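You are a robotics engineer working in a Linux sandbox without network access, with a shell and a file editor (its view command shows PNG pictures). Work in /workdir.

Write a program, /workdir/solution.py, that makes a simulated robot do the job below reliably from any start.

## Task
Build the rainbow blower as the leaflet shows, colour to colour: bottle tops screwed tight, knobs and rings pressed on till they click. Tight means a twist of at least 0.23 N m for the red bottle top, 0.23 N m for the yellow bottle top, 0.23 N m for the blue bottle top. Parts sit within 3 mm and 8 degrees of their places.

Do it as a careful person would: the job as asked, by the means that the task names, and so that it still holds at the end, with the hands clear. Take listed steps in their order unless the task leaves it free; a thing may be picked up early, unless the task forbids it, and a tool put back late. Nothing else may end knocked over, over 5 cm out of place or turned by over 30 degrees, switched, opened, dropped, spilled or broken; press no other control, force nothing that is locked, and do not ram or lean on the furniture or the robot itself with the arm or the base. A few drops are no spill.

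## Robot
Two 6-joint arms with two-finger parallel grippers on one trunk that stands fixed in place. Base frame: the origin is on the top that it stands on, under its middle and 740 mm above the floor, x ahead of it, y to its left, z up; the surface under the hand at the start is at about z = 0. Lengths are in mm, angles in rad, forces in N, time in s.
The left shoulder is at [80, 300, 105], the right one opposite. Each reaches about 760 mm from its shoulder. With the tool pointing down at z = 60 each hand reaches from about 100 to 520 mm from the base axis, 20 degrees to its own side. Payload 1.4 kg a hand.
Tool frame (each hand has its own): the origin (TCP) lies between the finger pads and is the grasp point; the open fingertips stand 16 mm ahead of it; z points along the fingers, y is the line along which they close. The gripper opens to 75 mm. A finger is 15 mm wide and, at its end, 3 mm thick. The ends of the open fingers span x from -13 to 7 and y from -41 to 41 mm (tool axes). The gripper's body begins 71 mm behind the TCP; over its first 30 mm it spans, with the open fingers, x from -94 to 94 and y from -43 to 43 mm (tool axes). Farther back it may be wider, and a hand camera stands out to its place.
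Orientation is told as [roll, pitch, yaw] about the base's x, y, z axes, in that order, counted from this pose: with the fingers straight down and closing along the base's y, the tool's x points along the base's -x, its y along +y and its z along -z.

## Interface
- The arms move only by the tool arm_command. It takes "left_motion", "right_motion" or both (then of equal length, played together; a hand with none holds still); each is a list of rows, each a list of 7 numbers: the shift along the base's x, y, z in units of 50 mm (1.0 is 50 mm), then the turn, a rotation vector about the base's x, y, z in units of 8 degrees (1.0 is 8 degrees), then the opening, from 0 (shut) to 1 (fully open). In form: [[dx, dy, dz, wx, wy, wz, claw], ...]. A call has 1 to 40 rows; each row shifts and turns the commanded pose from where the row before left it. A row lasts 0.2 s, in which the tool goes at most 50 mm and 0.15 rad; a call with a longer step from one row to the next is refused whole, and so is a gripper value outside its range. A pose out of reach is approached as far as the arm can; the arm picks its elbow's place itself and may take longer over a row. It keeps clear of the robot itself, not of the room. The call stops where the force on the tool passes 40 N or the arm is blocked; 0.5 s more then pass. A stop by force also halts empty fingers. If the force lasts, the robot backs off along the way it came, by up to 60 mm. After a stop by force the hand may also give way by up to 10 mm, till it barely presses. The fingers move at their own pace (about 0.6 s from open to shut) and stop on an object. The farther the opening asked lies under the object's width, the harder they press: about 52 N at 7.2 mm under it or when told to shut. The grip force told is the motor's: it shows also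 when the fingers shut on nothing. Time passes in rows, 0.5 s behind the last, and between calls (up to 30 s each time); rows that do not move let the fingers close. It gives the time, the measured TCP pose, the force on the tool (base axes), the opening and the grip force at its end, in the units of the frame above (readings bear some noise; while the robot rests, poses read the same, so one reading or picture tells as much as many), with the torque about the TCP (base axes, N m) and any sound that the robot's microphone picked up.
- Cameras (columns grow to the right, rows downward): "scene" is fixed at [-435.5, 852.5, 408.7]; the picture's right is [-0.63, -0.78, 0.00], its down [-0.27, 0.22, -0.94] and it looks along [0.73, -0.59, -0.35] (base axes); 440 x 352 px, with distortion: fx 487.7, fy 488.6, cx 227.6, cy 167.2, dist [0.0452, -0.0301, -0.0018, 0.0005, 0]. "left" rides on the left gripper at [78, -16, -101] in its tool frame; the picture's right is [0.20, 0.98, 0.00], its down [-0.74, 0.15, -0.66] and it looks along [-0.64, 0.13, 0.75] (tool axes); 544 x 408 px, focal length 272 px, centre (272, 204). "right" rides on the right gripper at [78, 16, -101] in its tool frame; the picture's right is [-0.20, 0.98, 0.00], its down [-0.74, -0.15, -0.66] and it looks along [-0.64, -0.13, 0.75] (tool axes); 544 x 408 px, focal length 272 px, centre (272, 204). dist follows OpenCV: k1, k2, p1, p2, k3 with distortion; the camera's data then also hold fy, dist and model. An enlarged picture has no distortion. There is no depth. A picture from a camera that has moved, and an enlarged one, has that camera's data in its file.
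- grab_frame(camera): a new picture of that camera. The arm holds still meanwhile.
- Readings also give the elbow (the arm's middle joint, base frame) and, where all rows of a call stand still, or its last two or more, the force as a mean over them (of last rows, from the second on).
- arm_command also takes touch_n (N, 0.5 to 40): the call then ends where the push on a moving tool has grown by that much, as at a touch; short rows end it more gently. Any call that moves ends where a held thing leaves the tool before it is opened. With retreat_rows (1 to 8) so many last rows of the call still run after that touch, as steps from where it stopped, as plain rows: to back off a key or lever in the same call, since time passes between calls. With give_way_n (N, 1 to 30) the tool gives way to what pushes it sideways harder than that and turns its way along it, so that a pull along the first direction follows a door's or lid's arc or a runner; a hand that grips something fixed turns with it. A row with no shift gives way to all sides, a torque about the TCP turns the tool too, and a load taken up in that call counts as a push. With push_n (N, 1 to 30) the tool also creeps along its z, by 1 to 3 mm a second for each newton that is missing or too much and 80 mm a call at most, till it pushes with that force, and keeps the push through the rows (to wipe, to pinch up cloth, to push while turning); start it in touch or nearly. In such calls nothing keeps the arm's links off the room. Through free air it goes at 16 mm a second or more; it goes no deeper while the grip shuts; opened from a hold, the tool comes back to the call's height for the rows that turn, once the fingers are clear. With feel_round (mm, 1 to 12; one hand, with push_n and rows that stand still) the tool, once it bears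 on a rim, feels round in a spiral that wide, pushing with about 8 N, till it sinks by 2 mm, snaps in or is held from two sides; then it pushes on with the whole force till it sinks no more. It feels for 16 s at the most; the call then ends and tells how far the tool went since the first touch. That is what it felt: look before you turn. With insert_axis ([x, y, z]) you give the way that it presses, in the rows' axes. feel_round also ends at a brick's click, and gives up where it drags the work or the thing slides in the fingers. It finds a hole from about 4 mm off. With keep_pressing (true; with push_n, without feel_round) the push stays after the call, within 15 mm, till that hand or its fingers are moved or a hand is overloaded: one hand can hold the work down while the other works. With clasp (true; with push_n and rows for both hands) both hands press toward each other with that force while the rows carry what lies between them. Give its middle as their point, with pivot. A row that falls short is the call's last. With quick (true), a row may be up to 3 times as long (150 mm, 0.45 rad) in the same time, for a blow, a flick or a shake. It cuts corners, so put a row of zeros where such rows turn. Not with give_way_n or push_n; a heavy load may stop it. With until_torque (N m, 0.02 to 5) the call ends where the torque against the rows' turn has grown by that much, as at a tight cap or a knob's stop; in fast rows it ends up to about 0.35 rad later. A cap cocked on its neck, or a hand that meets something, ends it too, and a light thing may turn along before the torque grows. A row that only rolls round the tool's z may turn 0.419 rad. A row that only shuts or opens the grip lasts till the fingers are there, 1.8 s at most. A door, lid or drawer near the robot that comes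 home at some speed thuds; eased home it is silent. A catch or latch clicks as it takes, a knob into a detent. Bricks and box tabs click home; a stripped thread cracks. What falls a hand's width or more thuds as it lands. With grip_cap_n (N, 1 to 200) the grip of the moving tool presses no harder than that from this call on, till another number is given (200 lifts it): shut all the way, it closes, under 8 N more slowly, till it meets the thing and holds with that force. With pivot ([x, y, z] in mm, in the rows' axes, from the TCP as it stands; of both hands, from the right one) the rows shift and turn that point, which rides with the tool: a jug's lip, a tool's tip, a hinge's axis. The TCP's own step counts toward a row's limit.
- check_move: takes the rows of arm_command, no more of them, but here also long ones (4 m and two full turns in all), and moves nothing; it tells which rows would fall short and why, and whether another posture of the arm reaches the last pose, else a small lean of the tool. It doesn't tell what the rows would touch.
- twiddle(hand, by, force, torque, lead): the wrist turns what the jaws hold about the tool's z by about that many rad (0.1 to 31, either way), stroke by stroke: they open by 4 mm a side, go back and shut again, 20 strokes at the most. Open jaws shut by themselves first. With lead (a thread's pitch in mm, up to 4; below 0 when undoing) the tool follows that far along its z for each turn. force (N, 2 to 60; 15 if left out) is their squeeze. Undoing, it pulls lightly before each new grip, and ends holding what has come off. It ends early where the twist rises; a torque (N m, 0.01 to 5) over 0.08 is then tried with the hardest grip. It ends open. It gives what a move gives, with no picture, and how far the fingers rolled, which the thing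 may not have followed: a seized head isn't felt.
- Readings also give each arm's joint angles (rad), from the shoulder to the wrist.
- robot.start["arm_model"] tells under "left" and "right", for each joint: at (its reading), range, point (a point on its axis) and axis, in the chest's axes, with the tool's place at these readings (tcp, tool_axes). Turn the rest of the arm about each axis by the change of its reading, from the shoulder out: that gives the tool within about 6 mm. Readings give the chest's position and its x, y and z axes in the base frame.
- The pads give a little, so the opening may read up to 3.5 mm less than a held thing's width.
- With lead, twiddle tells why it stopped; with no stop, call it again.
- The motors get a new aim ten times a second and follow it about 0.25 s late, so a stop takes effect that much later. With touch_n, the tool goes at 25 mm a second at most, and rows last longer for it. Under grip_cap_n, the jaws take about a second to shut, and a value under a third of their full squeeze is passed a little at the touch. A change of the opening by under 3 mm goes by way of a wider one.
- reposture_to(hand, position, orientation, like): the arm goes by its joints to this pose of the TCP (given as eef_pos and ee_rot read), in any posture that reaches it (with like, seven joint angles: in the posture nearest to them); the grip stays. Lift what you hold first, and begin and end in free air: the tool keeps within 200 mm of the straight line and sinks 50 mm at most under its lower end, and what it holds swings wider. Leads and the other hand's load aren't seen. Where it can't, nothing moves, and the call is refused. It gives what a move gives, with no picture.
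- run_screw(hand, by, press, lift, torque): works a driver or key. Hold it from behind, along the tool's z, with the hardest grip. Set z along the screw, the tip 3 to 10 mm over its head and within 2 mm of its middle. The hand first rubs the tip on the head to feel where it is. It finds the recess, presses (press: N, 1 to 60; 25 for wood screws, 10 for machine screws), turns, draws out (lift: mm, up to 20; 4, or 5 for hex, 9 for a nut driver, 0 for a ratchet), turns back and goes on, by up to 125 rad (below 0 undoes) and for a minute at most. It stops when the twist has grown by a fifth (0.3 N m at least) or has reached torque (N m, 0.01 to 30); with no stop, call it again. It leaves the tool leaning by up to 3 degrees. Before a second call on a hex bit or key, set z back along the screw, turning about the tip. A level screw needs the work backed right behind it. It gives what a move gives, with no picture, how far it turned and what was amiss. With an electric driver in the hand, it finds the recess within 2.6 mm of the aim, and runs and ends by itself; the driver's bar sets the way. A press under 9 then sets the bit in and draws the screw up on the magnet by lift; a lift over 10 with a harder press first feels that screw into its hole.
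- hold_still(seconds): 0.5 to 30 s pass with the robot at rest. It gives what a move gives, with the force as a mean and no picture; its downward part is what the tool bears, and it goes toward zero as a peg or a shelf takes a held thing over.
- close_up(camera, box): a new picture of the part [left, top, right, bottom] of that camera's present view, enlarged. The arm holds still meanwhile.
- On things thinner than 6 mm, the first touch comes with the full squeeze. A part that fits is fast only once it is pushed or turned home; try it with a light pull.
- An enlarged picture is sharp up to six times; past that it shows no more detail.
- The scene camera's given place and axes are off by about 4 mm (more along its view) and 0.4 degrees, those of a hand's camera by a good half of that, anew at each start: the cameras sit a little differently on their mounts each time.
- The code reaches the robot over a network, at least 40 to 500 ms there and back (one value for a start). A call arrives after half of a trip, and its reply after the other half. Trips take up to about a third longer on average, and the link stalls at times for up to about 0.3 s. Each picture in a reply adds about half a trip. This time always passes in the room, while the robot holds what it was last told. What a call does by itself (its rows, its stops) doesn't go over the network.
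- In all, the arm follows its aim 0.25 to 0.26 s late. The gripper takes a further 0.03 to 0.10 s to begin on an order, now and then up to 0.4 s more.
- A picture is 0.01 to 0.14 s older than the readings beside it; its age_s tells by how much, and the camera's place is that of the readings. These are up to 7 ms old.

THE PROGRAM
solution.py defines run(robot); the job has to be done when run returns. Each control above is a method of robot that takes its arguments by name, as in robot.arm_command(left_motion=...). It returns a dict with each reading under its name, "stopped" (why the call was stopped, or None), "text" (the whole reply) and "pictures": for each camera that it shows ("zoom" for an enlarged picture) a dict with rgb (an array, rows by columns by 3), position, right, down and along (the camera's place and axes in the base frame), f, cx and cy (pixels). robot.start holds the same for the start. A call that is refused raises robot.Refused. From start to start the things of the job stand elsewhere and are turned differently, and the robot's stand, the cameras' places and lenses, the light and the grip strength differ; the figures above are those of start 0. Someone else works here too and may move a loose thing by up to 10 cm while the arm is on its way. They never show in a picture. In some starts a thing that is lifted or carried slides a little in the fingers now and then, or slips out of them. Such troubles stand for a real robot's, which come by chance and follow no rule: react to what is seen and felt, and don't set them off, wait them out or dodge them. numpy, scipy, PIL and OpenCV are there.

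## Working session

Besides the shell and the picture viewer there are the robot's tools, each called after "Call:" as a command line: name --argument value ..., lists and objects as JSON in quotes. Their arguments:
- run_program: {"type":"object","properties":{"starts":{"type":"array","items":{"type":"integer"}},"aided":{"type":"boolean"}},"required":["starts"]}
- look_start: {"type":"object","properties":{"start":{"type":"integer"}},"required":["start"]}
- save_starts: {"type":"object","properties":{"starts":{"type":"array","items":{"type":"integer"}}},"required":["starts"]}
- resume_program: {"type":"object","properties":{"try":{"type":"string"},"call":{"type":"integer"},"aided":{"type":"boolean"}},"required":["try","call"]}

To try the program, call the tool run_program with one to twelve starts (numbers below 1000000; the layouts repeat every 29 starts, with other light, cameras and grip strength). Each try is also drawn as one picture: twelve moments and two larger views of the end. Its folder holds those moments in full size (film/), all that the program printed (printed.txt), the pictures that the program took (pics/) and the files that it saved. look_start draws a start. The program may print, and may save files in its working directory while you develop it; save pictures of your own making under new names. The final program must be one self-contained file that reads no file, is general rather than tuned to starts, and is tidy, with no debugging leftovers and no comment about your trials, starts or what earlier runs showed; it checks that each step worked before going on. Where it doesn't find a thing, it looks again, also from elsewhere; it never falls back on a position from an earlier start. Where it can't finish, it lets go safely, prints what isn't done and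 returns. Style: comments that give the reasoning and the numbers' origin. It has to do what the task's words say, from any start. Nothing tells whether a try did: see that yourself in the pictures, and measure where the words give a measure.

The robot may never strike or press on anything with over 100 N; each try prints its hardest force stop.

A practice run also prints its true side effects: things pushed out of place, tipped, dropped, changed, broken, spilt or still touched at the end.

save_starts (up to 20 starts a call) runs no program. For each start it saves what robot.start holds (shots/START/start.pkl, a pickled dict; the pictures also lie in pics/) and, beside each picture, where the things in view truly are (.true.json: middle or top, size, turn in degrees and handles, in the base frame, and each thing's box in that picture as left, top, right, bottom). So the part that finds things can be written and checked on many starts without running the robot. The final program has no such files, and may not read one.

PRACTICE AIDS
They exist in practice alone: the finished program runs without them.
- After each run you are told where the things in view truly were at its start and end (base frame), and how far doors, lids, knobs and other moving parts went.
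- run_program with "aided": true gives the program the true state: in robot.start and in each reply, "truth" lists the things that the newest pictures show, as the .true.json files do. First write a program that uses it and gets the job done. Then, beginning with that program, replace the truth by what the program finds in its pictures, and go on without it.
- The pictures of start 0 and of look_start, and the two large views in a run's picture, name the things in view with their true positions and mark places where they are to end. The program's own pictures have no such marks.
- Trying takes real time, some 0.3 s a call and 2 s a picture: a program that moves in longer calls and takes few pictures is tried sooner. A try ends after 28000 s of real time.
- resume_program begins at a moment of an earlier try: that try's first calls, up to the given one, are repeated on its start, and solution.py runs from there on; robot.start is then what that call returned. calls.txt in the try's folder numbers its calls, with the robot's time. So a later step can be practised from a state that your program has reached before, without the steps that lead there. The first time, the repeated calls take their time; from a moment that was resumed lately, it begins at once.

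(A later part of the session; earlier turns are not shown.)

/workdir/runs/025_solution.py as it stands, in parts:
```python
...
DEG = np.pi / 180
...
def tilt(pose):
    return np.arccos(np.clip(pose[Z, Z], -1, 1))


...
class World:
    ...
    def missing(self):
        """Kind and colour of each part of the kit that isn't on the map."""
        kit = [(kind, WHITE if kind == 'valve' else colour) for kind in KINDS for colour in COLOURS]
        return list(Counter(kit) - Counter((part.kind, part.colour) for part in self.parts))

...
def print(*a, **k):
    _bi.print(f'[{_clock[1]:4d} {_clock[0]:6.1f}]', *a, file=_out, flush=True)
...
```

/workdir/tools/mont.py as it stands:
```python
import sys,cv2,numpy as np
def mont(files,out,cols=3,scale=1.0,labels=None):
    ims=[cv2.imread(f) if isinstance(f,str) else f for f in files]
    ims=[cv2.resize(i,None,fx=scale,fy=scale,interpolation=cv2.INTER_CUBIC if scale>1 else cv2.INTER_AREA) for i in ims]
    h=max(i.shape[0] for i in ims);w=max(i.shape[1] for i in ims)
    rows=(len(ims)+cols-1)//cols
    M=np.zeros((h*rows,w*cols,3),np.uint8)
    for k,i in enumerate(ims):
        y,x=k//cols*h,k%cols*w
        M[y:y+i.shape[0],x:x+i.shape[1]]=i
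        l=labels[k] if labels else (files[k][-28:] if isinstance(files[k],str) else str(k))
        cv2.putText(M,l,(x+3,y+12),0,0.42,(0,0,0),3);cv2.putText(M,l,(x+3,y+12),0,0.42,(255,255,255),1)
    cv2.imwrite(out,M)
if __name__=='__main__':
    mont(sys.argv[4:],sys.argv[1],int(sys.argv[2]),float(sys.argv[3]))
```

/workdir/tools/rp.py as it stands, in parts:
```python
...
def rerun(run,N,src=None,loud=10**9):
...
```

```bash
cd /workdir; cat src/60_plan.py src/10_kin.py
```

```text
# ---------------------------------------------------------------------------------------------
# Planning
# ---------------------------------------------------------------------------------------------

# The arm as balls (x, y, z, radius) in the frames of its links; a finger's y counts from its pad.
FINGER_BALLS = np.array([(x, radius - 0.5, z, radius) for z, radius, along in (
    (-14, 2, (-5, -1, 3)), (-6, 2.8, (-4, 4, 11)), (4, 3.5, (-4, 8, 20)), (15, 5, (-2, 14, 30)),
    (30, 7.5, (0, 22, 44)), (44, 10, (3, 33, 62)), (60, 12.5, (5, 30, 56, 82))) for x in along], float)
HAND_BALLS = np.array([(x, y, 74, 18) for x in (12, 45, 78) for y in (-28, 0, 28)]
                      + [(44, 0, z, 32) for z in (105, 140, 175)] + [(-15, 0, 112, 14)], float)
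LINK_BALLS = (np.array([(0, 0, z, 41) for z in (264, 215, 160, 105, 50)] + [(0, 0, -5, 50)], float),
              np.array([(0, 0, z, 40) for z in (50, 105, 160, 210, 252)], float),
              np.array([(25, 0, -30, 36), (60, 0, -62, 40)], float))
FOOT_PLATE = (35, 109, 58)       # half sizes of the space over it that the robot keeps its hands out of
PARKED = (0, 220, 330, 0, 0)
TRANSIT_ROOM = 22.       # a moving arm sways and cuts corners by a centimetre or so


def upright(side, swing, reach, height, lean, roll):
    """Joints for a wrist at that swing, reach and height, with the fingers leaning outward."""
    return joints_for(side, shift(*FOOT[side]) @ about(Z, swing) @ shift(reach, 0, height)
                      @ about(Y, -np.asarray(lean)) @ about(Z, roll) @ shift(*-WRIST))


def viewpoint(arm, swing, reach, height, lean, roll):
    """The same in degrees, as told for the left arm and mirrored for the right."""
    sign = np.sign(FOOT[arm.side][Y])
    return upright(arm.side, sign * swing * DEG, reach, height, lean * DEG, sign * roll * DEG)


def backed_off(hand, way):
    """The hand that far up, as steeply as it can go with a part still between its open pads."""
    across = hand[..., :3, Y]
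    return shift(*(way * unit([0, 0, 1] - across[..., 2:] * across)).T) @ hand


def balls(arm, joints, opening, load=None):
    """Centres and radii of the balls that make up the arm: fingers first, the shoulder last."""
    upper, fore, pitch, _, hand = arm.links_at(joints)
    finger = FINGER_BALLS + [0, opening / 2, 0, 0]
    side = np.sign(arm.mount[Y, 3])
    riders = [finger, finger * [1, -1, 1, 1], HAND_BALLS, [(-84, 17 * side, 108, 22), (-48, 9 * side, 110, 14)]]
    if load is not None:
        riders.append(load)
    groups_ = ((hand, np.vstack(riders)), (pitch, LINK_BALLS[2]), (fore, LINK_BALLS[1]), (upper, LINK_BALLS[0]))
    return (np.concatenate([apply(link, group[:, :3]) for link, group in groups_], -2),
            np.concatenate([group[:, 3] for _, group in groups_]))


def load_balls(arm):
    """The held part as balls in the hand frame."""
    if arm.held is None:
        return None
    load = []
    for radius, foot, top in BODIES[arm.held.kind]:
        size = min(radius, (top - foot) / 2) + 2
        centres = apply(arm.grasp, CIRCLE[::6] * (radius - size + 3) + [0, 0, (foot + top) / 2])
        load += [(*centre, size) for centre in centres]
    return np.array(load)


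class Planner:
    def __init__(self, world):
        self.world = world
        self.random = np.random.default_rng(0)
        self.latest = []                   # arm and joints at the end of the latest route
        self.shunned = []                  # those of them where a trouble followed
        self.peeked = []                   # the camera's places in the latest looks for something

    def room(self, arm, joints, opening, without=(), loaded=False, table=0., alone=False):
        """The arm's least distance from everything, for each row of joint angles.

        table: how many mm more than they are the fingers count as being above what's under them."""
        centres, radii = balls(arm, joints, opening, load_balls(arm) if loaded else None)
        fingers = np.arange(len(radii)) < 2 * len(FINGER_BALLS)
        raised = centres + np.outer(fingers, [0, 0, table])
        room = raised[..., Z].copy()
        low, high = centres.min((0, 1)) - 90, centres.max((0, 1)) + 90
        for solid in self.world.solids((*without, arm.held)):
            middle = solid.pose[:3, 3]
            if norm(np.clip(middle, low, high) - middle) < norm(solid.half):
                room = np.minimum(room, solid.distance(raised))
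        other = self.other(arm)
        theirs, their_radii = balls(other, viewpoint(other, *PARKED) if alone else other.read, other.opening)
        for centre, radius in zip(theirs[their_radii > 12], their_radii[their_radii > 12] + 12):
            if ((centre > low) & (centre < high)).all():
                room = np.minimum(room, norm(centres - centre) - radius)
        # The robot itself halts the hand near its upper arm and both foot plates. That limit is
        # known to 6 mm and harmless to meet, so within those 6 mm a pose is only discouraged.
        hand, upper = slice(len(radii) - sum(map(len, LINK_BALLS))), slice(-len(LINK_BALLS[0]), None)
        limits = [(norm(centres[:, hand, None] - centres[:, None, upper]) - radii[upper]).min(-1)]
        limits += [Solid(shift(*foot), FOOT_PLATE).distance(centres[:, hand]) for foot in FOOT.values()]
        limit = (np.min(limits, axis=0) - radii[hand]).min(-1)
        return np.minimum((room - radii)[:, :-1].min(-1), np.maximum(limit, (limit + 5) / 2))

    def other(self, arm):
        return next(other for other in self.world.arms if other is not arm)

    def route(self, arm, goal):
        """Corners in joint space from where the arm is to the goal, clear of everything.

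        The shortest way through lifted ends and random upright poses is checked leg by leg; a
        leg that is too tight is made dearer, till the shortest way needs no more checks."""
        opening, self.latest = max(arm.opening, arm.claw * FULL_OPENING), [(arm, goal)]
        ends = np.array([arm.read, goal])
        end_poses = arm.pose_at(ends)
        end_room = self.room(arm, ends, opening, loaded=True)
        lifted = arm.joints_at(shift(z=np.array([25, 50, 80, 110, 150]))[:, None] @ end_poses).reshape(-1, 6)
        low = [ends[:, 0].min() - 0.3, 200, 270, 0, max(ends[:, 5].min() - 0.6, -1.9)]
        high = [ends[:, 0].max() + 0.3, 470, 440, 0.6, min(ends[:, 5].max() + 0.6, 1.9)]
        stops = np.vstack([lifted, upright(arm.side, *self.random.uniform(low, high, (150, 5)).T)])
        stops = np.vstack([ends, stops[joint_room(stops) > 0.03]])
        stops = stops[np.r_[True, True, self.room(arm, stops[2:], opening, loaded=True) > min(8, *end_room)]]
        cost = norm((stops[:, None] - stops) * [400, 350, 300, 220, 200, 130]) + 50
        checked = np.eye(len(stops), dtype=bool)
        for _ in range(300):
            before = dijkstra(cost, indices=1, return_predecessors=True)[1]
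            path = [0]
            while path[-1] != 1:
                path.append(before[path[-1]])
            legs = [(a, b) for a, b in zip(path, path[1:]) if not checked[a, b]]
            if not legs:
                if sum(cost[a, b] for a, b in zip(path, path[1:])) < 1e5:
                    return list(stops[path[1:]])
                break
            for a, b in legs:
                way = np.linspace(stops[a], stops[b], int(cost[a, b] / 12) + 2)
                away = norm(arm.pose_at(way)[:, None, :3, 3] - end_poses[:, :3, 3])
                wanted = np.minimum(TRANSIT_ROOM, (end_room - 1 + 0.25 * away).min(-1))
                room = self.room(arm, way, opening, loaded=True)
                short = max(0, (wanted - room).max())
                cost[a, b] = cost[b, a] = cost[a, b] + 5 * short ** 2 + 1e5 * (room < np.minimum(wanted, 6)).any()
                checked[a, b] = checked[b, a] = True
        raise Trouble(f'the {arm.side} arm has no free way')

    def stances(self, arm, pose, grasp, opening, without, lift):
        """Rates the ways to have a part at a pose, all round its axis: (hand poses, costs).

        grasp: the part's pose in the hand frame. lift: how far the hand must be able to rise."""
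        hands = pose @ about(Z, TURNS) @ inverse(grasp)
        joints = arm.joints_at(np.array([hands, backed_off(hands, lift)]))
        slack = joint_room(joints).min(0)
        cost = np.full(len(TURNS), np.inf)
        fit = (slack > 0.07) & (abs(hands[:, Z, Y]) < 0.55)
        if fit.any():
            fit[fit] = self.room(arm, joints[0, fit], opening, without, alone=True) > 0
        if fit.any():
            room = self.room(arm, joints[:, fit].reshape(-1, 6), opening, without, table=8., alone=True)
            room = room.reshape(2, -1).min(0)
            cost[fit] = (np.where(room > 1.5, 16 / np.clip(room, 1, 12), np.inf) + 0.15 / np.minimum(slack[fit], 0.25)
                         + 0.4 * joints[0, fit, 5] ** 2 + 0.5 * joints[0, fit, 0] ** 2
                         + 8 * hands[fit, Z, Y] ** 2)         # best with the pads side by side
            for which, there in self.shunned:
                cost[fit] += 4 * (which is arm) * np.exp(-(norm(joints[1, fit] - there) / 0.4) ** 2)
        return hands, cost

    def hiding(self, arm, part, hands):
        """For each hand pose, from 0 to 2: how far a bottle top gets between the camera and the part."""
        ways = unit((hands @ arm.mount)[:, None, :3, 3] - part.paint_middle)
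        line = part.paint_middle + ways * np.arange(30, 121, 15)[:, None]
        room = np.full(len(hands), np.inf)
        for other in self.world.parts:
            for solid in solids_of(other) if other.kind == 'bottle' and other is not part else ():
                room = np.minimum(room, solid.distance(line).min(-1))
        return np.clip(1 - room / 10, 0, 2)

    def strokes(self, arm, pose, grasp, without, lift):
        """Rates the ways to begin a clockwise turn of a part, the longest best: (hand poses, costs)."""
        hands, cost = self.stances(arm, pose, grasp, FULL_OPENING, without, 8.)
        free = np.isfinite(cost) & (cost < 9)
        spans = (np.cumprod([np.roll(free, k) for k in range(len(TURNS))], axis=0).sum(0) - 1) * TURNS[1]
        begin = np.isfinite(self.stances(arm, pose, grasp, FULL_OPENING, without, lift)[1]) & (spans > 40 * DEG)
        return hands, np.where(begin, 3 + 1.5 * (210 * DEG - spans), np.inf)

    def spots(self, part, near, count):
        """Free places on the table in easy reach, the roomiest and nearest to a point first."""
        low, high = self.world.sides
        places = np.mgrid[160:520:20, low + 80:high - 80:20, 0:1].reshape(3, -1).T
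        room = np.min([solid.distance(places + [0, 0, 8]) for solid in self.world.solids((part,))], axis=0)
        room -= BULK[part.kind][0]
        reach = np.min([norm(places - foot) for foot in FOOT.values()], axis=0)
        cost = norm(places[:, :2] - near[:2]) / 5 - np.minimum(room, 60) + np.maximum(abs(reach - 320) - 100, 0)
        cost[room < 10] = np.inf
        found = []
        while len(found) < count and np.isfinite(cost.min()):
            found.append(places[cost.argmin()])
            cost[norm(places - found[-1]) < 50] = np.inf
        return found

    def lookout(self, arm, points, weights):
        """The free viewpoint that shows most of these points' weight: (that much, joints)."""
        swing, reach, lean, roll = np.mgrid[-100:101:20, 230:411:60, 0:21:20, -105:106:35].reshape(4, -1)
        joints = upright(arm.side, swing * DEG, reach, 340, lean * DEG, roll * DEG)
        joints = joints[joint_room(joints) > 0.05]
        # The first view stands in for all: the fingers are always in the same part of the picture.
        first = next(view for view in self.world.views if view.arm is arm)
        hands = arm.pose_at(joints)
        gains = np.array([first.clearness(apply(first.hand_pose @ inverse(hand), points)) @ weights
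                          for hand in hands])
        for eye in self.peeked[-3:]:       # another angle shows what these have not
            gains *= 1 - 0.6 * np.exp(-(norm((hands @ arm.mount)[:, :3, 3] - eye) / 100) ** 2)
        gains *= self.room(arm, joints, FULL_OPENING, loaded=True, alone=True) > 15
        gains *= 1 - 0.03 * norm(joints - arm.read)
        return gains.max(), joints[gains.argmax()]


# ---------------------------------------------------------------------------------------------
# The arm's geometry (link lengths and joint ranges as in robot.start["arm_model"])
# ---------------------------------------------------------------------------------------------

FOOT = {'left': np.array([60., 300., 0.]), 'right': np.array([60., -300., 0.])}
SHOULDER_OUT, SHOULDER_UP, UPPER_ARM, FOREARM, WRIST_DROP = 20., 105., 264., 252.2, 74.
FOREARM_KINK = 0.2402                     # between the elbow's reading and the forearm's line
WRIST = np.array([44., 0., 166.3])        # where the last two axes meet, in the hand frame
JOINT_LOW = np.array([-2.5, -1.536, 0.035, -1.536, -1.536, -2.059])
JOINT_HIGH = np.array([2.5, 2.059, 3.054, 1.536, 1.536, 2.059])
TOOL_TO_HAND = np.diag([-1., 1., -1., 1.])
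FULL_OPENING = 75.


def links(side, q):
    """Poses of upper arm, forearm, both wrist links and hand for joint angles q[..., 6]."""
    upper = (shift(*FOOT[side]) @ about(Z, q[..., 0]) @ shift(SHOULDER_OUT, 0, SHOULDER_UP)
             @ about(Y, q[..., 1]))
    fore = upper @ shift(z=UPPER_ARM) @ about(Y, q[..., 2] - FOREARM_KINK)
    pitch = fore @ shift(z=FOREARM) @ about(Y, q[..., 3] + FOREARM_KINK - np.pi)
    yaw = pitch @ shift(z=-WRIST_DROP) @ about(X, q[..., 4])
    return upper, fore, pitch, yaw, yaw @ about(Z, q[..., 5]) @ shift(*-WRIST)


def hand_pose(side, q):
    return links(side, q)[-1]


def joints_for(side, pose):
    """Joint angles (elbow up) for hand poses; not a number where the wrist is out of reach."""
    wrist = pose[..., :3, :3] @ WRIST + pose[..., :3, 3] - FOOT[side]
    swing = np.arctan2(wrist[..., Y], wrist[..., X])
    rest = about(Z, -swing) @ pose
    pitch = np.arctan2(rest[..., X, Z], rest[..., Z, Z])
    yaw = -np.arcsin(np.clip(rest[..., Y, Z], -1, 1))
    roll = np.arctan2(rest[..., Y, X], rest[..., Y, Y])
    out = norm(wrist[..., :2]) + WRIST_DROP * np.sin(pitch) - SHOULDER_OUT
    up = wrist[..., Z] + WRIST_DROP * np.cos(pitch) - SHOULDER_UP
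    cosine = (out ** 2 + up ** 2 - UPPER_ARM ** 2 - FOREARM ** 2) / (2 * UPPER_ARM * FOREARM)
    bend = np.arccos(np.where(abs(cosine) < 1, cosine, np.nan))
    shoulder = np.arctan2(out, up) - np.arctan2(FOREARM * np.sin(bend),
                                                UPPER_ARM + FOREARM * np.cos(bend))
    elbow = bend + FOREARM_KINK
    return np.stack([swing, shoulder, elbow, pitch + np.pi - shoulder - elbow, yaw, roll], -1)


def joint_room(q):
    """How far the tightest joint is from its limit; negative for a pose out of reach.

    A nearly straight elbow counts as a limit too, as small shifts need large turns there."""
    room = np.minimum(q - JOINT_LOW, JOINT_HIGH - q).min(-1)
    return np.nan_to_num(np.minimum(room, q[..., 2] - FOREARM_KINK - 0.3), nan=-1.)
```

```bash
cd /workdir; cat src/20_arm.py; cat exp/drop.py; cat tools/seg.sh tools/rp.py tools/hist.py
```

```text
# ---------------------------------------------------------------------------------------------
# Moving an arm
# ---------------------------------------------------------------------------------------------

# What is unknown about an arm, and its likely size: six joint offsets (most in the wrist), the sag
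# of shoulder and elbow, the shift and tilt of the arm's frame, the shift and turn of the camera.
ERROR_SIZE = np.r_[np.array([0.5, 0.8, 0.8, 4, 2, 2, 0.5, 0.3]) * DEG, 1.5, 1.5, 2.5, 0.3 * DEG, 1 * DEG,
                   0.6, 0.6, 0.6, [0.25 * DEG] * 3]
HOME = np.array([0., 0.45, 1.3, 1.39, 0., 0.])    # joints near which the TCP's place reads true
# Friction keeps a joint about this far behind its command, on the side that it came from.
FRICTION_LAG = np.array([2.5, 6., 5., 3., 3., 3.]) / 1000
FLEX = 0.25                               # mm per N by which a hand that presses down reads too low
ROW_SHIFT, ROW_TURN, MOST_ROWS = 50., 8 * DEG, 40       # units and limit of arm_command


def camera_pose(picture):
    return make_pose(np.array([picture[k] for k in ('right', 'down', 'along')]).T,
                     picture['position'])


class Arm:
    """One arm. Poses are true ones; joint angles are as the motors read them."""

    def __init__(self, robot, side):
        self.robot, self.side = robot, side
        model = robot.start['arm_model'][side]
        hand = make_pose(np.array(model['tool_axes']).T, model['tcp']) @ TOOL_TO_HAND
        camera = camera_pose(robot.start['pictures'][side])
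        self.mount = self.told_mount = inverse(shift(z=SHOULDER_UP) @ hand) @ camera
        self.set_error(np.zeros(len(ERROR_SIZE)))
        self.held = None                   # the Thing in the fingers ...
        self.grasp = None                  # ... and its pose in the hand frame
        self.claw = 1.                     # the opening asked for, as arm_command takes it
        self.clicked = False               # the catch of the part in hand has taken, and still holds
        self.popped = False                # some other catch has let go
        self.short = False                 # whether the robot kept its last move from its end
        self.take_readings(robot.start)
        self.forget_command()

    def listen(self, reply):
        """A catch snaps as it takes, and pops when it is pulled with 6 N or so."""
        heard = str(reply.get('heard'))
        self.clicked |= 'snap' in heard
        if 'pop' in heard:
            self.popped |= not self.clicked
            self.clicked = False
        return reply

    def take_readings(self, reply):
        self.reply = self.listen(reply)
        axes = Rotation.from_euler('xyz', reply[self.side + '_ee_rot']).as_matrix()
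        self.read = joints_for(self.side, make_pose(axes, reply[self.side + '_eef_pos']))
        self.opening = reply[self.side + '_opening']
        self.force, self.torque = (np.array(reply[f'{self.side}_{name}']) for name in ('force', 'torque'))

    def forget_command(self):
        """After a stop the robot goes on from where the hand is."""
        self.command = self.read.copy()
        self.ways = np.zeros(6)            # the sense in which each joint was last driven

    @staticmethod
    def true_joints(read, error):
        fore = np.sin(read[..., 1] + read[..., 2] - FOREARM_KINK)
        sag = np.stack([error[..., 6] * (np.sin(read[..., 1]) + fore - 1.4),
                        error[..., 7] * (fore - 1)], -1)
        return read + error[..., :6] + sag @ np.eye(6)[1:3]

    def true_frame(self, error):
        """The pose that takes the arm's own frame to the base frame."""
        read = hand_pose(self.side, HOME)[:3, 3] + error[..., 8:11]
        true = hand_pose(self.side, self.true_joints(HOME, error))[..., :3, 3]
        return shift(*read.T) @ about(X, error[..., 11]) @ about(Y, error[..., 12]) @ shift(*-true.T)

    def true_mount(self, error):
        return (shift(*error[..., 13:16].T) @ about(X, error[..., 16]) @ about(Y, error[..., 17])
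                @ about(Z, error[..., 18]) @ self.mount)

    def set_error(self, error):
        self.error, self.frame = error, self.true_frame(error)

    def links_at(self, read):
        return [self.frame @ link for link in links(self.side, self.true_joints(read, self.error))]

    def pose_at(self, read):
        return self.links_at(read)[-1]

    def joints_at(self, pose):
        """What the joints read when the hand truly has that pose."""
        true = joints_for(self.side, inverse(self.frame) @ pose)
        near = true - self.error[:6]
        return near + true - self.true_joints(near, self.error)

    @property
    def pose(self):
        return self.pose_at(self.read)

    def held_over(self, seat):
        """The place of the held part's foot in a seat's frame."""
        return (inverse(seat) @ shift(z=FLEX * self.force[Z]) @ self.pose @ self.grasp)[:3, 3]

    def camera(self, read, error):
        return (self.true_frame(error) @ hand_pose(self.side, self.true_joints(read, error))
                @ self.true_mount(error))

    def play(self, commands, rest=0, **options):
        """Sends joint commands as rows, split where too long for one, then rest rows that stand still.

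        True if a growing torque has ended the move; any unlooked-for stop is a Trouble."""
        ends = [self.command, *commands]
        commands = [self.command] + [row for a, b in zip(ends, ends[1:]) for row in self.rows_between(a, b)]
        commands = np.array(commands + commands[-1:] * max(rest, 2 - len(commands)))
        for first in range(0, len(commands) - 1, MOST_ROWS):
            part = commands[first:first + MOST_ROWS + 1]
            poses = hand_pose(self.side, part)
            steps = gap(poses[:-1], poses[1:]) / np.repeat([ROW_SHIFT, ROW_TURN], 3)
            rows = [step + [self.claw] for step in steps.tolist()]
            try:
                self.take_readings(self.robot.arm_command(**{self.side + '_motion': rows}, **options))
            except self.robot.Refused as refusal:
                raise Trouble(f'a move was refused: {refusal}') from refusal
            stop, feeling = self.reply['stopped'] or '', 'feel_round' in options
            self.short = any('out of reach' in name for name in self.reply)
            if stop:
                self.forget_command()
                if 'torque grew' in stop:
                    return True
                if not feeling or 'left the tool' in stop:
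                    raise Trouble(f'the {self.side} arm {stop}')
            if feeling or self.short:      # the robot has moved its command, and doesn't tell where to
                note('relax', 'short' * self.short, self.force, stop[25:70])
                self.relax()
                break
            self.command = part[-1].copy()
            for command in part:
                driven = abs(self.command - command) > FRICTION_LAG
                self.ways[driven] = np.sign(self.command - command)[driven]
        return False

    def relax(self):
        """Commands the very pose that the hand has, which takes every load off it."""
        position, orientation, joints = (self.reply[f'{self.side}_{name}']
                                         for name in ('eef_pos', 'ee_rot', 'joint angles'))
        self.forget_command()
        with suppress(self.robot.Refused):
            self.take_readings(self.robot.reposture_to(hand=self.side, position=position,
                                                       orientation=orientation, like=joints))

    def unload(self):
        """Under load the soft arm is up to 30 mm from its command, and springs there once it is free."""
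        if norm(self.force) > 3.5:
            self.relax()
        if self.force[Z] > 6:
            self.press(2 - self.force[Z])

    def rows_between(self, start, end):
        """Joint commands along a straight line in joint space, a safe tenth under a row's limits."""
        fine = hand_pose(self.side, np.linspace(start, end, 9))
        steps = gap(fine[:-1], fine[1:])
        count = 8 * max(norm(steps[:, :3]).max() / 45, norm(steps[:, 3:]).max() / 0.135)
        return list(np.linspace(start, end, int(count) + 2)[1:])

    def travel(self, corners):
        """A free move through corners in joint space; it ends a few millimetres off."""
        self.play(np.repeat(corners, 2, axis=0))       # a row's pause keeps each corner from being cut
        if abs(corners[-1] - self.read).max() > 0.15:  # far beyond friction
            self.relax()
            raise Trouble(f'the {self.side} arm is held up on its way')

    def follow(self, path, rest=1, **options):
        """Takes the joints through those readings; one that turns back gets its lag on top."""
        if not np.isfinite(path).all():
            raise Trouble(f'the {self.side} arm would have to go beyond its reach')
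        commands, ways, mark = [], self.ways.copy(), self.read.copy()
        for joints in path:
            driven = abs(joints - mark) > FRICTION_LAG / 2
            ways[driven], mark[driven] = np.sign(joints - mark)[driven], joints[driven]
            commands.append(self.command + joints - self.read + (ways - self.ways) * FRICTION_LAG)
        return self.play(np.clip(commands, JOINT_LOW, JOINT_HIGH), rest, **options)

    def glide(self, pose, speed=60., rest=1):
        """A straight move of the hand."""
        start, step = self.pose, gap(self.pose, pose)
        count = int(max(norm(step[:3]) / (0.2 * speed), norm(step[3:]) / 0.1)) + 1
        path = self.joints_at(np.array([nudge(start, step * k / count) for k in range(1, count + 1)]))
        self.follow(path, rest)

    def trim(self, point, aim, within):
        """Brings a point of the hand straight above or below the aim.

        Only the wrist is used: the large joints stick and slip by about 2 mm of the hand's way,
        the wrist's by a third of that, and the half degree of tilt doesn't matter."""
        trials = np.vstack([np.zeros(6), np.eye(6)[3:5] / 100])
        for _ in range(3):
            here, *there = apply(self.pose_at(self.read + trials), point[None])[:, 0, :2]
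            note('trim', aim[:2] - here)
            if norm(aim[:2] - here) < within:
                break
            self.follow([self.read + np.linalg.solve((there - here).T, aim[:2] - here) @ trials[1:]])

    def settle(self, pose, point, within, height_within):
        """Comes down to a pose, where the joints lag alike each time, and trims it for a point."""
        aim, high = apply(pose, point), 0.
        for tries_left in range(5, -1, -1):
            self.glide(shift(z=high) @ pose)
            miss = aim - apply(self.pose, point)
            note('settle', miss)
            if not tries_left or self.short or (abs(miss[Z]) < height_within and norm(miss[:2]) < 4):
                break
            high = max(0., high + 0.6 * miss[Z])        # it tends to overshoot alike the next time
            if miss[Z] > 0:
                self.glide(shift(z=7 + high) @ pose)
        self.trim(point, aim, within)
        miss = aim - apply(self.pose, point)
        if norm(miss[:2]) > 3 + within or abs(miss[Z]) > 2.1 * height_within:
            raise Trouble(f'the {self.side} hand is held up short of its aim')

    def press(self, depth):
        """Lowers the command alone; against something firm each mm adds about 0.9 N."""
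        aim = self.joints_at(shift(z=-depth) @ self.pose_at(self.command))
        if not np.isfinite(aim).all():
            raise Trouble(f'the {self.side} arm would have to go beyond its reach')
        self.play(np.linspace(self.command, aim, int(abs(depth) / 5) + 2)[1:], rest=3)

    def set_fingers(self, width, **options):
        self.claw = float(np.clip(width / FULL_OPENING, 0, 1))
        self.play([], rest=2, **options)




# ---- experiment: open the fingers in mid-air once per kind, to practise finding a fallen part ----
_carry = Builder.carry
_dropped = set()
def carry(self, arm, goal, joining):
    part = arm.held
    if part.kind in _dropped or not joining:
        return _carry(self, arm, goal, joining)
    _dropped.add(part.kind)
    rng = np.random.default_rng([int(abs(v) * 10) for v in self.world.box.place[:2]] + [len(_dropped)])
    way = rng.integers(3)
    if way == 0:
        self.rise(arm, 45)
        with suppress(Trouble):
            arm.glide(arm.pose @ about(Y, rng.choice([-0.4, 0.4])))
    else:
        hands, cost = self.puts(arm, part, arm.grasp, goal, joining)
        seat = SEATS[part.kind]
        end = shift(z=seat.clear - seat.rest + 25) @ hands[cost.argmin()]
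        route = self.planner.route(arm, arm.joints_at(end))
        way_ = np.vstack([np.linspace(a, b, 10) for a, b in zip([arm.read] + route, route)])
        far = norm(arm.pose_at(way_)[:, :2, 3] - end[:2, 3])
        k = np.argmax(far < (25 if way == 1 else 110))
        self.park(self.planner.other(arm))
        arm.travel(route[:k // 10] + [way_[k]])
    arm.set_fingers(FULL_OPENING)
    arm.play([], rest=5)
    note('TROUBLE DROP', str(part), way, (arm.pose @ arm.grasp)[:3, 3])
    raise Trouble('dropped on purpose')
Builder.carry = carry
#!/bin/bash
# seg.sh run from to [exclude-regex]
awk -F'[][]' -v lo=$2 -v hi=$3 '{split($2,a," "); if (a[1]>=lo && a[1]<=hi) print}' /workdir/runs/$1/out.txt | grep -vE "${4:-trim|settle|turn}" | sed -E 's/^\[ *([0-9]+) +[0-9.]+\] +\.? ?/\1 /' | cut -c1-140
"""exec this; B = rerun('016_start12', N) replays the logged replies into that run's own program till call N has been answered."""
import json,pickle,cv2,sys,glob,os,numpy as np
sys.path.insert(0,'/workdir/tools')
from mont import mont
np.set_printoptions(precision=2,suppress=True,linewidth=170)
class Stop(BaseException): pass
class Replay:
    class Refused(Exception): pass
    def __init__(s,d,N): s.d=d;s.N=N;s.start=pickle.load(open(d+'/start.pkl','rb'));s.L=[json.loads(l) for l in open(d+'/log.jsonl')];s.i=0;s.T={}
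    def __getattr__(s,name):
        def call(**k):
            if s.i>=s.N: raise Stop()
            r=dict(s.L[s.i]);s.i+=1
            assert r['call']==name,(s.i,r['call'],name)
            r['pictures']={c:dict(p,rgb=cv2.imread(f"{s.d}/p{r['n']:04d}.png")[...,::-1]) for c,p in r['pics'].items()}
            return r
        return call
def rerun(run,N,src=None,loud=10**9):
    text=open(src or f'/workdir/runs/{run[:3]}_solution.py').read().split('# ---- development only')[0]
    G=globals();R=Replay('/workdir/runs/'+run,N)
    def note(*a):
        if R.i>=loud: print(R.i,'.',*[np.round(x,2).tolist() if isinstance(x,np.ndarray) else round(x,2) if isinstance(x,float) else x for x in a])
    G['note']=note;open('/tmp/rp_src.py','w').write(text)
    exec(compile(text.replace("print('STEP'","note('STEP'").replace("print('TROUBLE'","note('TROUBLE'"),'/tmp/rp_src.py','exec'),G)
    seen=[];init=G['View'].__init__
    def keep(s,*a,**k): init(s,*a,**k);s.n=R.i;seen.append(s);del seen[:-40]
    G['View'].__init__=keep
    B=G['Builder'](R)
    try: B.build()
    except Stop: pass
    B.seen={v.n:v for v in seen};B.R=R
    return B
def draw(view,things,k=1,others=None):
    im=cv2.resize(np.uint8(np.clip(view.rgb[...,::-1],0,255)),None,fx=k,fy=k,interpolation=cv2.INTER_CUBIC)
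    cv2.drawContours(im,cv2.findContours(cv2.resize(np.uint8(view.hand),None,fx=k,fy=k),cv2.RETR_LIST,cv2.CHAIN_APPROX_SIMPLE)[0],-1,(255,0,255),1)
    for t in things:
        P=outline(view,t,view.near(t,things if others is None else others))[0]
        for u in view.project(apply(t.pose,P)): cv2.circle(im,tuple(np.int32((u+.5)*k)),1,(0,255,0),-1)
    return im
def truth(R,n):
    return {(t['name'],i):t for i,t in enumerate(R.L[n-1].get('truth') or [])}
"""hist.py run name-substring [from to]: prints the calls at which a thing's true pose is new (>1.5 mm from any in the call before)"""
import json,sys,numpy as np
run,key=sys.argv[1],sys.argv[2]
L=[json.loads(l) for l in open(f'/workdir/runs/{run}/log.jsonl')]
seen=[]
lo=int(sys.argv[3]) if len(sys.argv)>3 else 0; hi=int(sys.argv[4]) if len(sys.argv)>4 else 10**9
for r in L:
    for t in r.get('truth') or []:
        if key in t['name']:
            c=np.r_[t['centre'],t.get('tilt',0)/2]
            if not any(n==t['name'] and np.abs(p-c).max()<1.5 for n,p in seen[-8:]):
                if lo<=r['n']<=hi: print(r['n'],t['name'],t['centre'],'yaw',t['yaw'],'tilt',t.get('tilt'))
                seen.append((t['name'],c))
```

```bash
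cd /workdir; for s in 0 1 4 2; do echo "== $s"; python3 tools/hist.py 025_start$s "tap" 30 400 | head -14; grep -E "TROUBLE|anyhow" runs/025_start$s/out.txt | cut -c1-220 | head -12; done
```

```text
== 0
57 red tap knob [189.0, -19.0, 31.0] yaw -176.0 tilt 0
59 red tap knob [189.0, -18.0, 73.0] yaw -176.0 tilt 1
60 red tap knob [189.0, -17.0, 76.0] yaw -176.0 tilt 22
61 red tap knob [175.0, 38.0, 10.0] yaw -153.0 tilt 180
98 red tap knob [174.0, 38.0, 32.0] yaw -153.0 tilt 179
99 red tap knob [282.0, 330.0, 74.0] yaw 165.0 tilt 179
102 red tap knob [281.0, 328.0, 59.0] yaw 166.0 tilt 178
102 yellow tap knob [317.0, -59.0, 10.0] yaw -84.0 tilt 0
102 blue tap knob [110.0, -39.0, 10.0] yaw 144.0 tilt 0
105 red tap knob [281.0, 331.0, 56.0] yaw 165.0 tilt 176
111 red tap knob [280.0, 331.0, 68.0] yaw 165.0 tilt 176
115 red tap knob [281.0, 330.0, 60.0] yaw 173.0 tilt 177
121 red tap knob [280.0, 331.0, 70.0] yaw 173.0 tilt 175
144 red tap knob [280.0, 330.0, 98.0] yaw 173.0 tilt 176
[  62   96.8]   . TROUBLE DROP red knob 0 [186.55, -14.24, 67.3]
[  62   96.8] TROUBLE red knob: dropped on purpose
[  69  105.1]   . anyhow red knob [(1.59, 6, 1), (1.59, 173, 21), (1.58, 173, 21), (1.56, 2, 0)] 0.58 [[0.09, -0.04, 0.99], [173.55, 35.14, 1.22]]
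[  73  115.0]   . anyhow red knob [(1.91, 97, 14), (1.9, 100, 15), (1.9, 97, 14), (1.9, 99, 15)] 1.0 [[0.27, 0.95, -0.12], [171.39, 26.09, 14.27]]
[  78  134.3] TROUBLE red knob: the red knob is not where it was
[  83  138.2]   . anyhow red knob [(1.96, 110, 18), (1.96, 111, 18), (1.91, 177, 21), (1.72, 6, 1)] 1.0 [[-0.1, -0.94, -0.34], [176.73, 47.15, 18.01]]
[ 141  269.1] TROUBLE red knob: the red knob does not go into its seat
[ 214  396.5] TROUBLE red knob: the red knob does not go into its seat
[ 342  581.8] TROUBLE red knob: the red knob does not go into its seat
[ 415  708.6] TROUBLE red knob: the red knob does not go into its seat
[ 488  837.6] TROUBLE red knob: the red knob does not go into its seat
[ 561  965.0] TROUBLE red knob: the red knob does not go into its seat
== 1
65 yellow tap knob [317.0, -235.0, 34.0] yaw 110.0 tilt 0
66 yellow tap knob [262.0, -30.0, 96.0] yaw 150.0 tilt 4
67 yellow tap knob [267.0, -26.0, 42.0] yaw 150.0 tilt 0
95 yellow tap knob [267.0, -25.0, 63.0] yaw 150.0 tilt 0
96 yellow tap knob [158.0, 88.0, 36.0] yaw 172.0 tilt 94
99 yellow tap knob [159.0, 90.0, 14.0] yaw 174.0 tilt 94
100 red tap knob [254.0, -257.0, 10.0] yaw -123.0 tilt 0
101 yellow tap knob [160.0, 88.0, 13.0] yaw 174.0 tilt 95
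101 blue tap knob [408.0, -286.0, 10.0] yaw 55.0 tilt 0
103 yellow tap knob [160.0, 85.0, 12.0] yaw -180.0 tilt 88
115 yellow tap knob [160.0, 84.0, 35.0] yaw -180.0 tilt 88
116 yellow tap knob [158.0, -45.0, 37.0] yaw 130.0 tilt 154
119 yellow tap knob [157.0, -45.0, 20.0] yaw 130.0 tilt 155
120 yellow tap knob [157.0, -46.0, 16.0] yaw 130.0 tilt 155
[  68  103.9]   . TROUBLE DROP yellow knob 1 [262.62, -30.86, 84.89]
[  68  103.9] TROUBLE yellow knob: dropped on purpose
[  75  111.5]   . anyhow yellow knob [(0.49, 54, 10), (0.47, 97, 14), (0.47, 62, 11), (0.45, 6, 1)] 0.7 [[0.79, -0.21, 0.58], [275.63, -174.18, 9.75]]
[  76  111.5]   . anyhow yellow knob [(1.88, 89, 44), (1.87, 100, 47), (1.87, 89, 44), (1.84, 176, 53)] 1.0 [[0.71, 0.7, 0.01], [259.18, -33.57, 44.0]]
[  80  132.1] TROUBLE yellow knob: the yellow knob is not where it was
[  86  139.1]   . anyhow yellow knob [(1.9, 175, 53), (1.89, 92, 45), (1.85, 105, 49), (1.82, 3, 33)] 1.0 [[0.08, -0.02, -1.0], [265.39, -26.81, 52.92]]
[ 188  326.6] TROUBLE yellow knob: the yellow knob does not go into its seat
[ 255  433.1] TROUBLE yellow knob: the yellow knob does not go into its seat
[ 375  602.4] TROUBLE yellow knob: the yellow knob does not go into its seat
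[ 446  728.3] TROUBLE yellow knob: the yellow knob does not go into its seat
[ 515  852.7] TROUBLE yellow knob: the yellow knob does not go into its seat
[ 588  977.5] TROUBLE yellow knob: the yellow knob does not go into its seat
== 4
67 red tap knob [196.0, -89.0, 35.0] yaw -167.0 tilt 0
68 red tap knob [223.0, -46.0, 59.0] yaw -167.0 tilt 0
69 red tap knob [194.0, -12.0, 10.0] yaw -112.0 tilt 180
125 blue tap knob [486.0, -265.0, 26.0] yaw -79.0 tilt 1
126 blue tap knob [265.0, -156.0, 74.0] yaw -47.0 tilt 0
129 blue tap knob [264.0, -155.0, 61.0] yaw -47.0 tilt 3
132 blue tap knob [264.0, -155.0, 56.0] yaw -47.0 tilt 4
133 yellow tap knob [243.0, -419.0, 10.0] yaw -173.0 tilt 0
134 blue tap knob [264.0, -155.0, 54.0] yaw -47.0 tilt 4
138 blue tap knob [264.0, -155.0, 47.0] yaw -47.0 tilt 4
139 blue tap knob [264.0, -155.0, 43.0] yaw -47.0 tilt 4
140 red tap knob [194.0, -12.0, 10.0] yaw -112.0 tilt 180
140 blue tap knob [264.0, -155.0, 42.0] yaw -47.0 tilt 0
151 yellow tap knob [242.0, -421.0, 10.0] yaw -173.0 tilt 0
[  70  116.2]   . TROUBLE DROP red knob 2 [225.38, -45.15, 48.8]
[  70  116.2] TROUBLE red knob: dropped on purpose
[  77  125.0]   . anyhow red knob [(1.97, 98, 15), (1.97, 95, 14), (1.96, 99, 15), (1.93, 177, 21)] 1.0 [[0.83, 0.54, -0.13], [183.92, -18.62, 14.53]]
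[  83  142.4] TROUBLE red knob: the red knob is not where it was
[  89  151.4]   . anyhow red knob [(1.91, 111, 18), (1.88, 112, 19), (1.85, 5, 1), (1.84, 7, 1)] 0.99 [[-0.35, 0.87, -0.36], [198.91, -23.25, 18.36]]
[  94  169.0] TROUBLE red knob: the red knob is not where it was
[  99  172.9]   . anyhow red knob [(1.36, 65, 11), (1.3, 2, 1), (1.13, 18, 4), (0.99, 87, 12)] 0.77 [[-0.87, 0.25, 0.42], [197.92, -15.36, 10.91]]
[ 102  180.3]   . anyhow red knob [(1.96, 100, 15), (1.96, 101, 16), (1.92, 178, 20), (1.79, 5, 1)] 1.0 [[0.06, -0.98, -0.18], [194.57, -0.86, 15.34]]
[ 110  202.3] TROUBLE red knob: the red knob is not where it was
[ 116  211.1]   . anyhow red knob [(1.97, 101, 15), (1.95, 102, 16), (1.93, 177, 21), (1.84, 4, 1)] 1.0 [[0.83, 0.53, -0.18], [184.0, -18.78, 15.49]]
[ 176  287.8] TROUBLE red knob: the red knob is not where it was
[ 182  296.8]   . anyhow red knob [(1.92, 111, 18), (1.9, 112, 19), (1.85, 173, 21), (1.84, 7, 1)] 0.99 [[-0.34, 0.87, -0.35], [198.73, -23.38, 18.31]]
== 2
57 red tap knob [125.0, 57.0, 34.0] yaw -100.0 tilt 0
58 red tap knob [305.0, 300.0, 90.0] yaw -21.0 tilt 1
59 red tap knob [306.0, 300.0, 42.0] yaw -21.0 tilt 0
76 red tap knob [307.0, 299.0, 65.0] yaw -21.0 tilt 0
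77 red tap knob [292.0, 390.0, 71.0] yaw -26.0 tilt 0
81 red tap knob [291.0, 390.0, 74.0] yaw -26.0 tilt 0
82 red tap knob [290.0, 391.0, 75.0] yaw -19.0 tilt 11
82 yellow tap knob [441.0, -16.0, 10.0] yaw -105.0 tilt 0
82 blue tap knob [496.0, 41.0, 10.0] yaw -178.0 tilt 0
94 red tap knob [291.0, 390.0, 104.0] yaw -26.0 tilt 11
95 red tap knob [259.0, 506.0, 36.0] yaw 69.0 tilt 0
98 red tap knob [260.0, 510.0, 16.0] yaw 69.0 tilt 1
99 red tap knob [259.0, 510.0, 12.0] yaw 69.0 tilt 1
100 red tap knob [259.0, 510.0, 10.0] yaw 69.0 tilt 1
[  60   93.5]   . TROUBLE DROP red knob 2 [305.7, 300.85, 79.02]
[  60   93.5] TROUBLE red knob: dropped on purpose
[  67  103.3]   . anyhow red knob [(1.9, 1, 32), (1.9, 1, 32), (1.55, 174, 53), (1.47, 152, 68)] 1.0 [[-0.02, 0.01, 1.0], [306.18, 300.73, 32.24]]
[  91  129.1] TROUBLE red knob: the red knob does not go into its seat
[ 167  196.2] TROUBLE blue knob: the blue knob does not go into its seat
[ 257  281.1]   . TROUBLE DROP check valve 0 [221.56, 280.56, 72.04]
[ 257  281.1] TROUBLE red valve: dropped on purpose
[ 264  289.8]   . anyhow check valve [(1.7, 105, 14), (1.69, 106, 14), (1.69, 105, 14), (1.69, 106, 14)] 1.0 [[0.24, -0.93, -0.27], [236.4, 362.16, 14.2]]
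[ 325  353.0] TROUBLE blue valve: neither arm can get it to its place
[ 331  360.4]   . anyhow check valve [(0.77, 65, 12), (0.56, 30, 7), (0.54, 55, 11), (0.51, 130, 23)] 0.82 [[0.9, 0.1, 0.42], [-12.5, 26.42, 12.27]]
[ 332  360.4]   . anyhow check valve [(0.79, 90, 14), (0.78, 60, 12), (0.75, 105, 14), (0.73, 105, 14)] 0.25 [[-1.0, 0.0, 0.0], [-59.11, 112.33, 13.5]]
[ 333  360.4]   . anyhow check valve [(1.86, 103, 14), (1.85, 103, 14), (1.85, 103, 14), (1.79, 115, 18)] 1.0 [[0.22, -0.95, -0.23], [235.28, 364.22, 13.67]]
```

```bash
cd /workdir; python3 tools/mont.py view/a.png 4 0.7 runs/025_start0/p0069.png runs/025_start0/p0073.png runs/025_start0/p0083.png runs/025_start4/p0077.png runs/025_start4/p0089.png runs/025_start4/p0102.png runs/025_start1/p0076.png runs/025_start1/p0086.png runs/025_start2/p0067.png runs/025_start2/p0264.png runs/025_start2/p0333.png runs/025_start4/p0116.png
```

```text
(no output)
```

View /workdir/view/a.png

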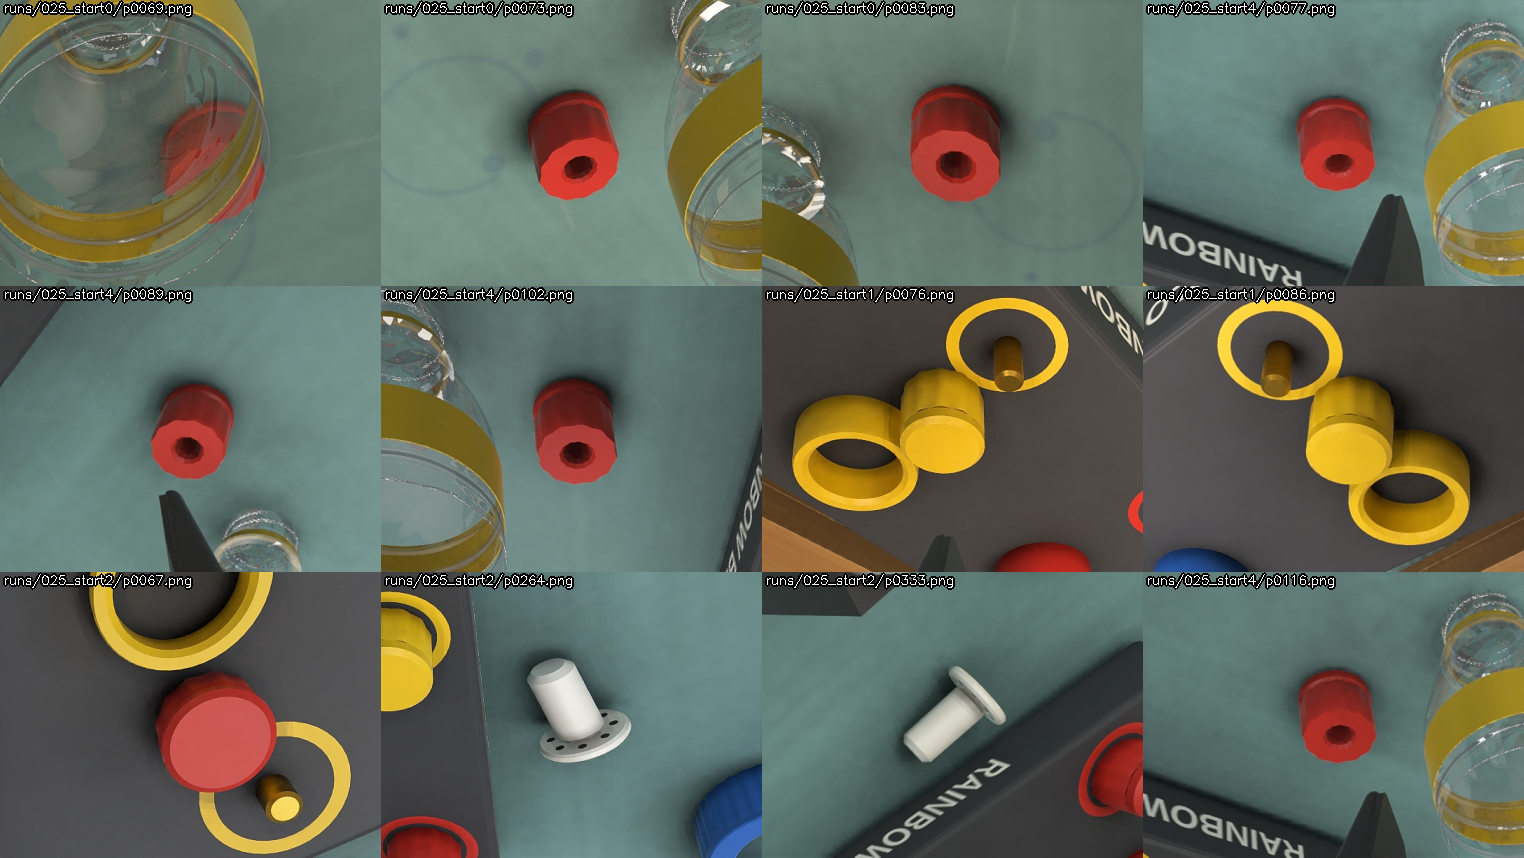

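```bash
cd /workdir; cat > /tmp/v1.py <<'E'
import sys,time
exec(open('tools/rp.py').read())
run,N=sys.argv[1],int(sys.argv[2])
import re
text=open('runs/025_solution.py').read().split('# ---- development only')[0]
B=rerun(run,N)
w=B.world
for p in w.parts:
    if p.kind=='valve': print(p,p.place,tilt(p.pose)/DEG,p.seat is not None)
print(w.missing())
import pickle
pickle.dump(dict(parts=[(p.kind,p.colour,p.pose,p.seat,p.fast) for p in w.parts],box=w.box.pose,furn=[(s.pose,s.half) for s in w.furniture],sides=w.sides,err=[a.error for a in w.arms],mount=[a.mount for a in w.arms]),open(f'/tmp/state_{run}.pkl','wb'))
E
grep -n "anyhow\|STEP\|TROUBLE" runs/025_start7/out.txt | cut -c1-200 | sed -n 1,20p;  grep -n "anyhow\|STEP\|TROUBLE" runs/025_start11/out.txt | cut -c1-200 | sed -n 1,16p; cat tools/plans.py | head -40
```

```text
4:[  48   72.1]   . STEP knob red
13:[  61   91.8]   . TROUBLE DROP red knob 0 [273.85, -505.16, 73.91]
14:[  61   91.8] TROUBLE red knob: dropped on purpose
18:[  68   99.3]   . anyhow red knob [(1.9, 156, 23), (1.89, 157, 23), (1.84, 90, 12), (1.77, 76, 12)] 1.0 [[-0.39, -0.1, -0.91], [320.12, -546.33, 23.15]]
23:[  72  110.9] TROUBLE red knob: the red knob is not where it was
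26:[  77  114.5]   . anyhow red knob [(1.84, 87, 12), (1.74, 125, 21), (1.73, 93, 13), (1.69, 52, 10)] 1.0 [[0.67, -0.74, 0.06], [308.92, -541.65, 11.98]]
73:[ 127  170.1]   . STEP knob yellow
102:[ 152  195.0]   . STEP knob blue
132:[ 176  218.2]   . STEP valve red
141:[ 190  235.2]   . TROUBLE DROP check valve 0 [413.05, 38.21, 66.28]
142:[ 190  235.2] TROUBLE red valve: dropped on purpose
146:[ 197  243.8]   . anyhow check valve [(1.17, 150, 28), (1.15, 30, 7), (1.14, 31, 7), (1.12, 56, 11)] 0.81 [[-0.51, 0.02, -0.86], [620.93, -38.75, 27.69]]
147:[ 198  243.8]   . anyhow check valve [(1.77, 106, 15), (1.77, 106, 15), (1.77, 106, 15), (1.76, 106, 15)] 1.0 [[-0.67, -0.68, -0.28], [474.9, 104.0, 14.52]]
191:[ 242  296.7]   . STEP valve yellow
222:[ 271  330.4]   . STEP valve blue
223:[ 271  330.4] TROUBLE blue valve: neither arm can get it to its place
226:[ 277  336.8]   . anyhow check valve [(1.82, 104, 14), (1.82, 104, 14), (1.82, 104, 14), (1.81, 104, 14)] 1.0 [[-0.69, -0.68, -0.25], [475.45, 101.74, 13.76]]
227:[ 277  336.8] TROUBLE blue valve: neither arm can get it to its place
230:[ 283  349.1]   . anyhow check valve [(0.63, 135, 25), (0.58, 92, 14), (0.56, 31, 7), (0.53, 6, 1)] 1.0 [[0.17, 0.69, -0.71], [677.33, -27.01, 24.71]]
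231:[ 284  349.1]   . anyhow check valve [(1.81, 104, 14), (1.79, 104, 14), (1.77, 104, 14), (1.7, 142, 26)] 0.78 [[-0.68, -0.69, -0.25], [474.51, 103.44, 13.77]]
4:[  56   88.9]   . STEP knob blue
14:[  70  112.8]   . TROUBLE DROP blue knob 0 [153.08, -32.94, 71.18]
15:[  70  112.8] TROUBLE blue knob: dropped on purpose
19:[  77  121.9]   . anyhow blue knob [(1.94, 2, 0), (1.94, 1, 0), (1.93, 2, 0), (1.93, 2, 0)] 1.0 [[0.03, -0.01, 1.0], [149.21, -47.94, 0.41]]
54:[ 114  160.8]   . STEP knob yellow
82:[ 140  186.7]   . STEP knob red
121:[ 180  231.3]   . STEP valve red
132:[ 193  249.3]   . TROUBLE DROP check valve 2 [388.53, 270.61, 62.5]
133:[ 193  249.3] TROUBLE red valve: dropped on purpose
137:[ 200  259.1]   . anyhow check valve [(1.93, 105, 14), (1.79, 28, 6), (1.79, 61, 12), (1.71, 30, 7)] 0.9 [[0.86, -0.44, -0.26], [440.68, 249.56, 13.94]]
170:[ 228  291.5]   . STEP valve yellow
201:[ 256  319.7]   . STEP valve blue
202:[ 256  319.7] TROUBLE blue valve: neither arm can get it to its place
205:[ 261  324.3]   . anyhow check valve [(1.88, 104, 14), (1.88, 104, 14), (1.59, 109, 16), (1.49, 52, -3)] 1.0 [[0.86, -0.45, -0.24], [440.34, 249.37, 13.65]]
206:[ 261  324.3] TROUBLE blue valve: neither arm can get it to its place
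209:[ 267  334.8]   . anyhow check valve [(0.79, 93, 14), (0.75, 94, 14), (0.58, 108, 15), (0.55, 98, 14)] 1.0 [[-0.0, 1.0, -0.05], [421.68, 147.2, 13.59]]
"""Offline: does every part of every known layout have a plan? python3 tools/plans.py starts..."""
exec(open('/workdir/tools/lib.py').read())
import time
_n=note
def note(*a): pass
def world_for(st):
    S=pickle.load(open(f'/workdir/shots/{st}/start.pkl','rb'));B=Builder(Fake(S));W=B.world
    T={}
    for c in ['scene','left','right']:
        for t in json.load(open(f'/workdir/shots/{st}/pics/000_{c}.true.json'))['things']: T[(t['name'],tuple(t['centre']))]=t
    T=list(T.values());TT=truth_things(T)
    W.box=[t for t in TT if t.kind=='box'][0];W.parts=[t for t in TT if t.kind!='box'];W.sides=(-720,720);W.unsure=np.zeros(3);W.cells=np.zeros((3,3))
    W.furniture=[Solid(shift(*t['centre'][:2],10.5)@about(Z,t['yaw']*DEG),(t['size'][0]/2+2,t['size'][1]/2+2,10.5)) for t in T if 'holder' in t['name']]
    for t in W.parts:
        if t.t['tilt']>5: t.pose=t.lying(t.t['tilt']*DEG,t.t['yaw']*DEG,np.r_[t.t['centre'][:2],0])
    for a in W.arms: a.read=viewpoint(a,*PARKED)
    return B
if __name__=='__main__':
  for st in sys.argv[1:]:
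    B=world_for(st);W=B.world;out=[];t0=time.time()
    for kind in KINDS:
        for colour in B.order(kind):
            try:
                part,move=B.choose(kind,colour)
                out.append('%s%d:%.0f%s%d%s'%(kind[0],colour,move.cost,move.arm.side[0],lean_of(move.grasp)/DEG,'' if move.relay is None else 'R'))
                part.seat=seat_for(kind,colour,SEATS[kind].home);part.fast=True;W.move_box(W.box.pose)
            except Trouble as t: out.append(f'{kind}{colour}:**{str(t)[:9]}**')
    print(st,' '.join(out),round(time.time()-t0),flush=True)
```

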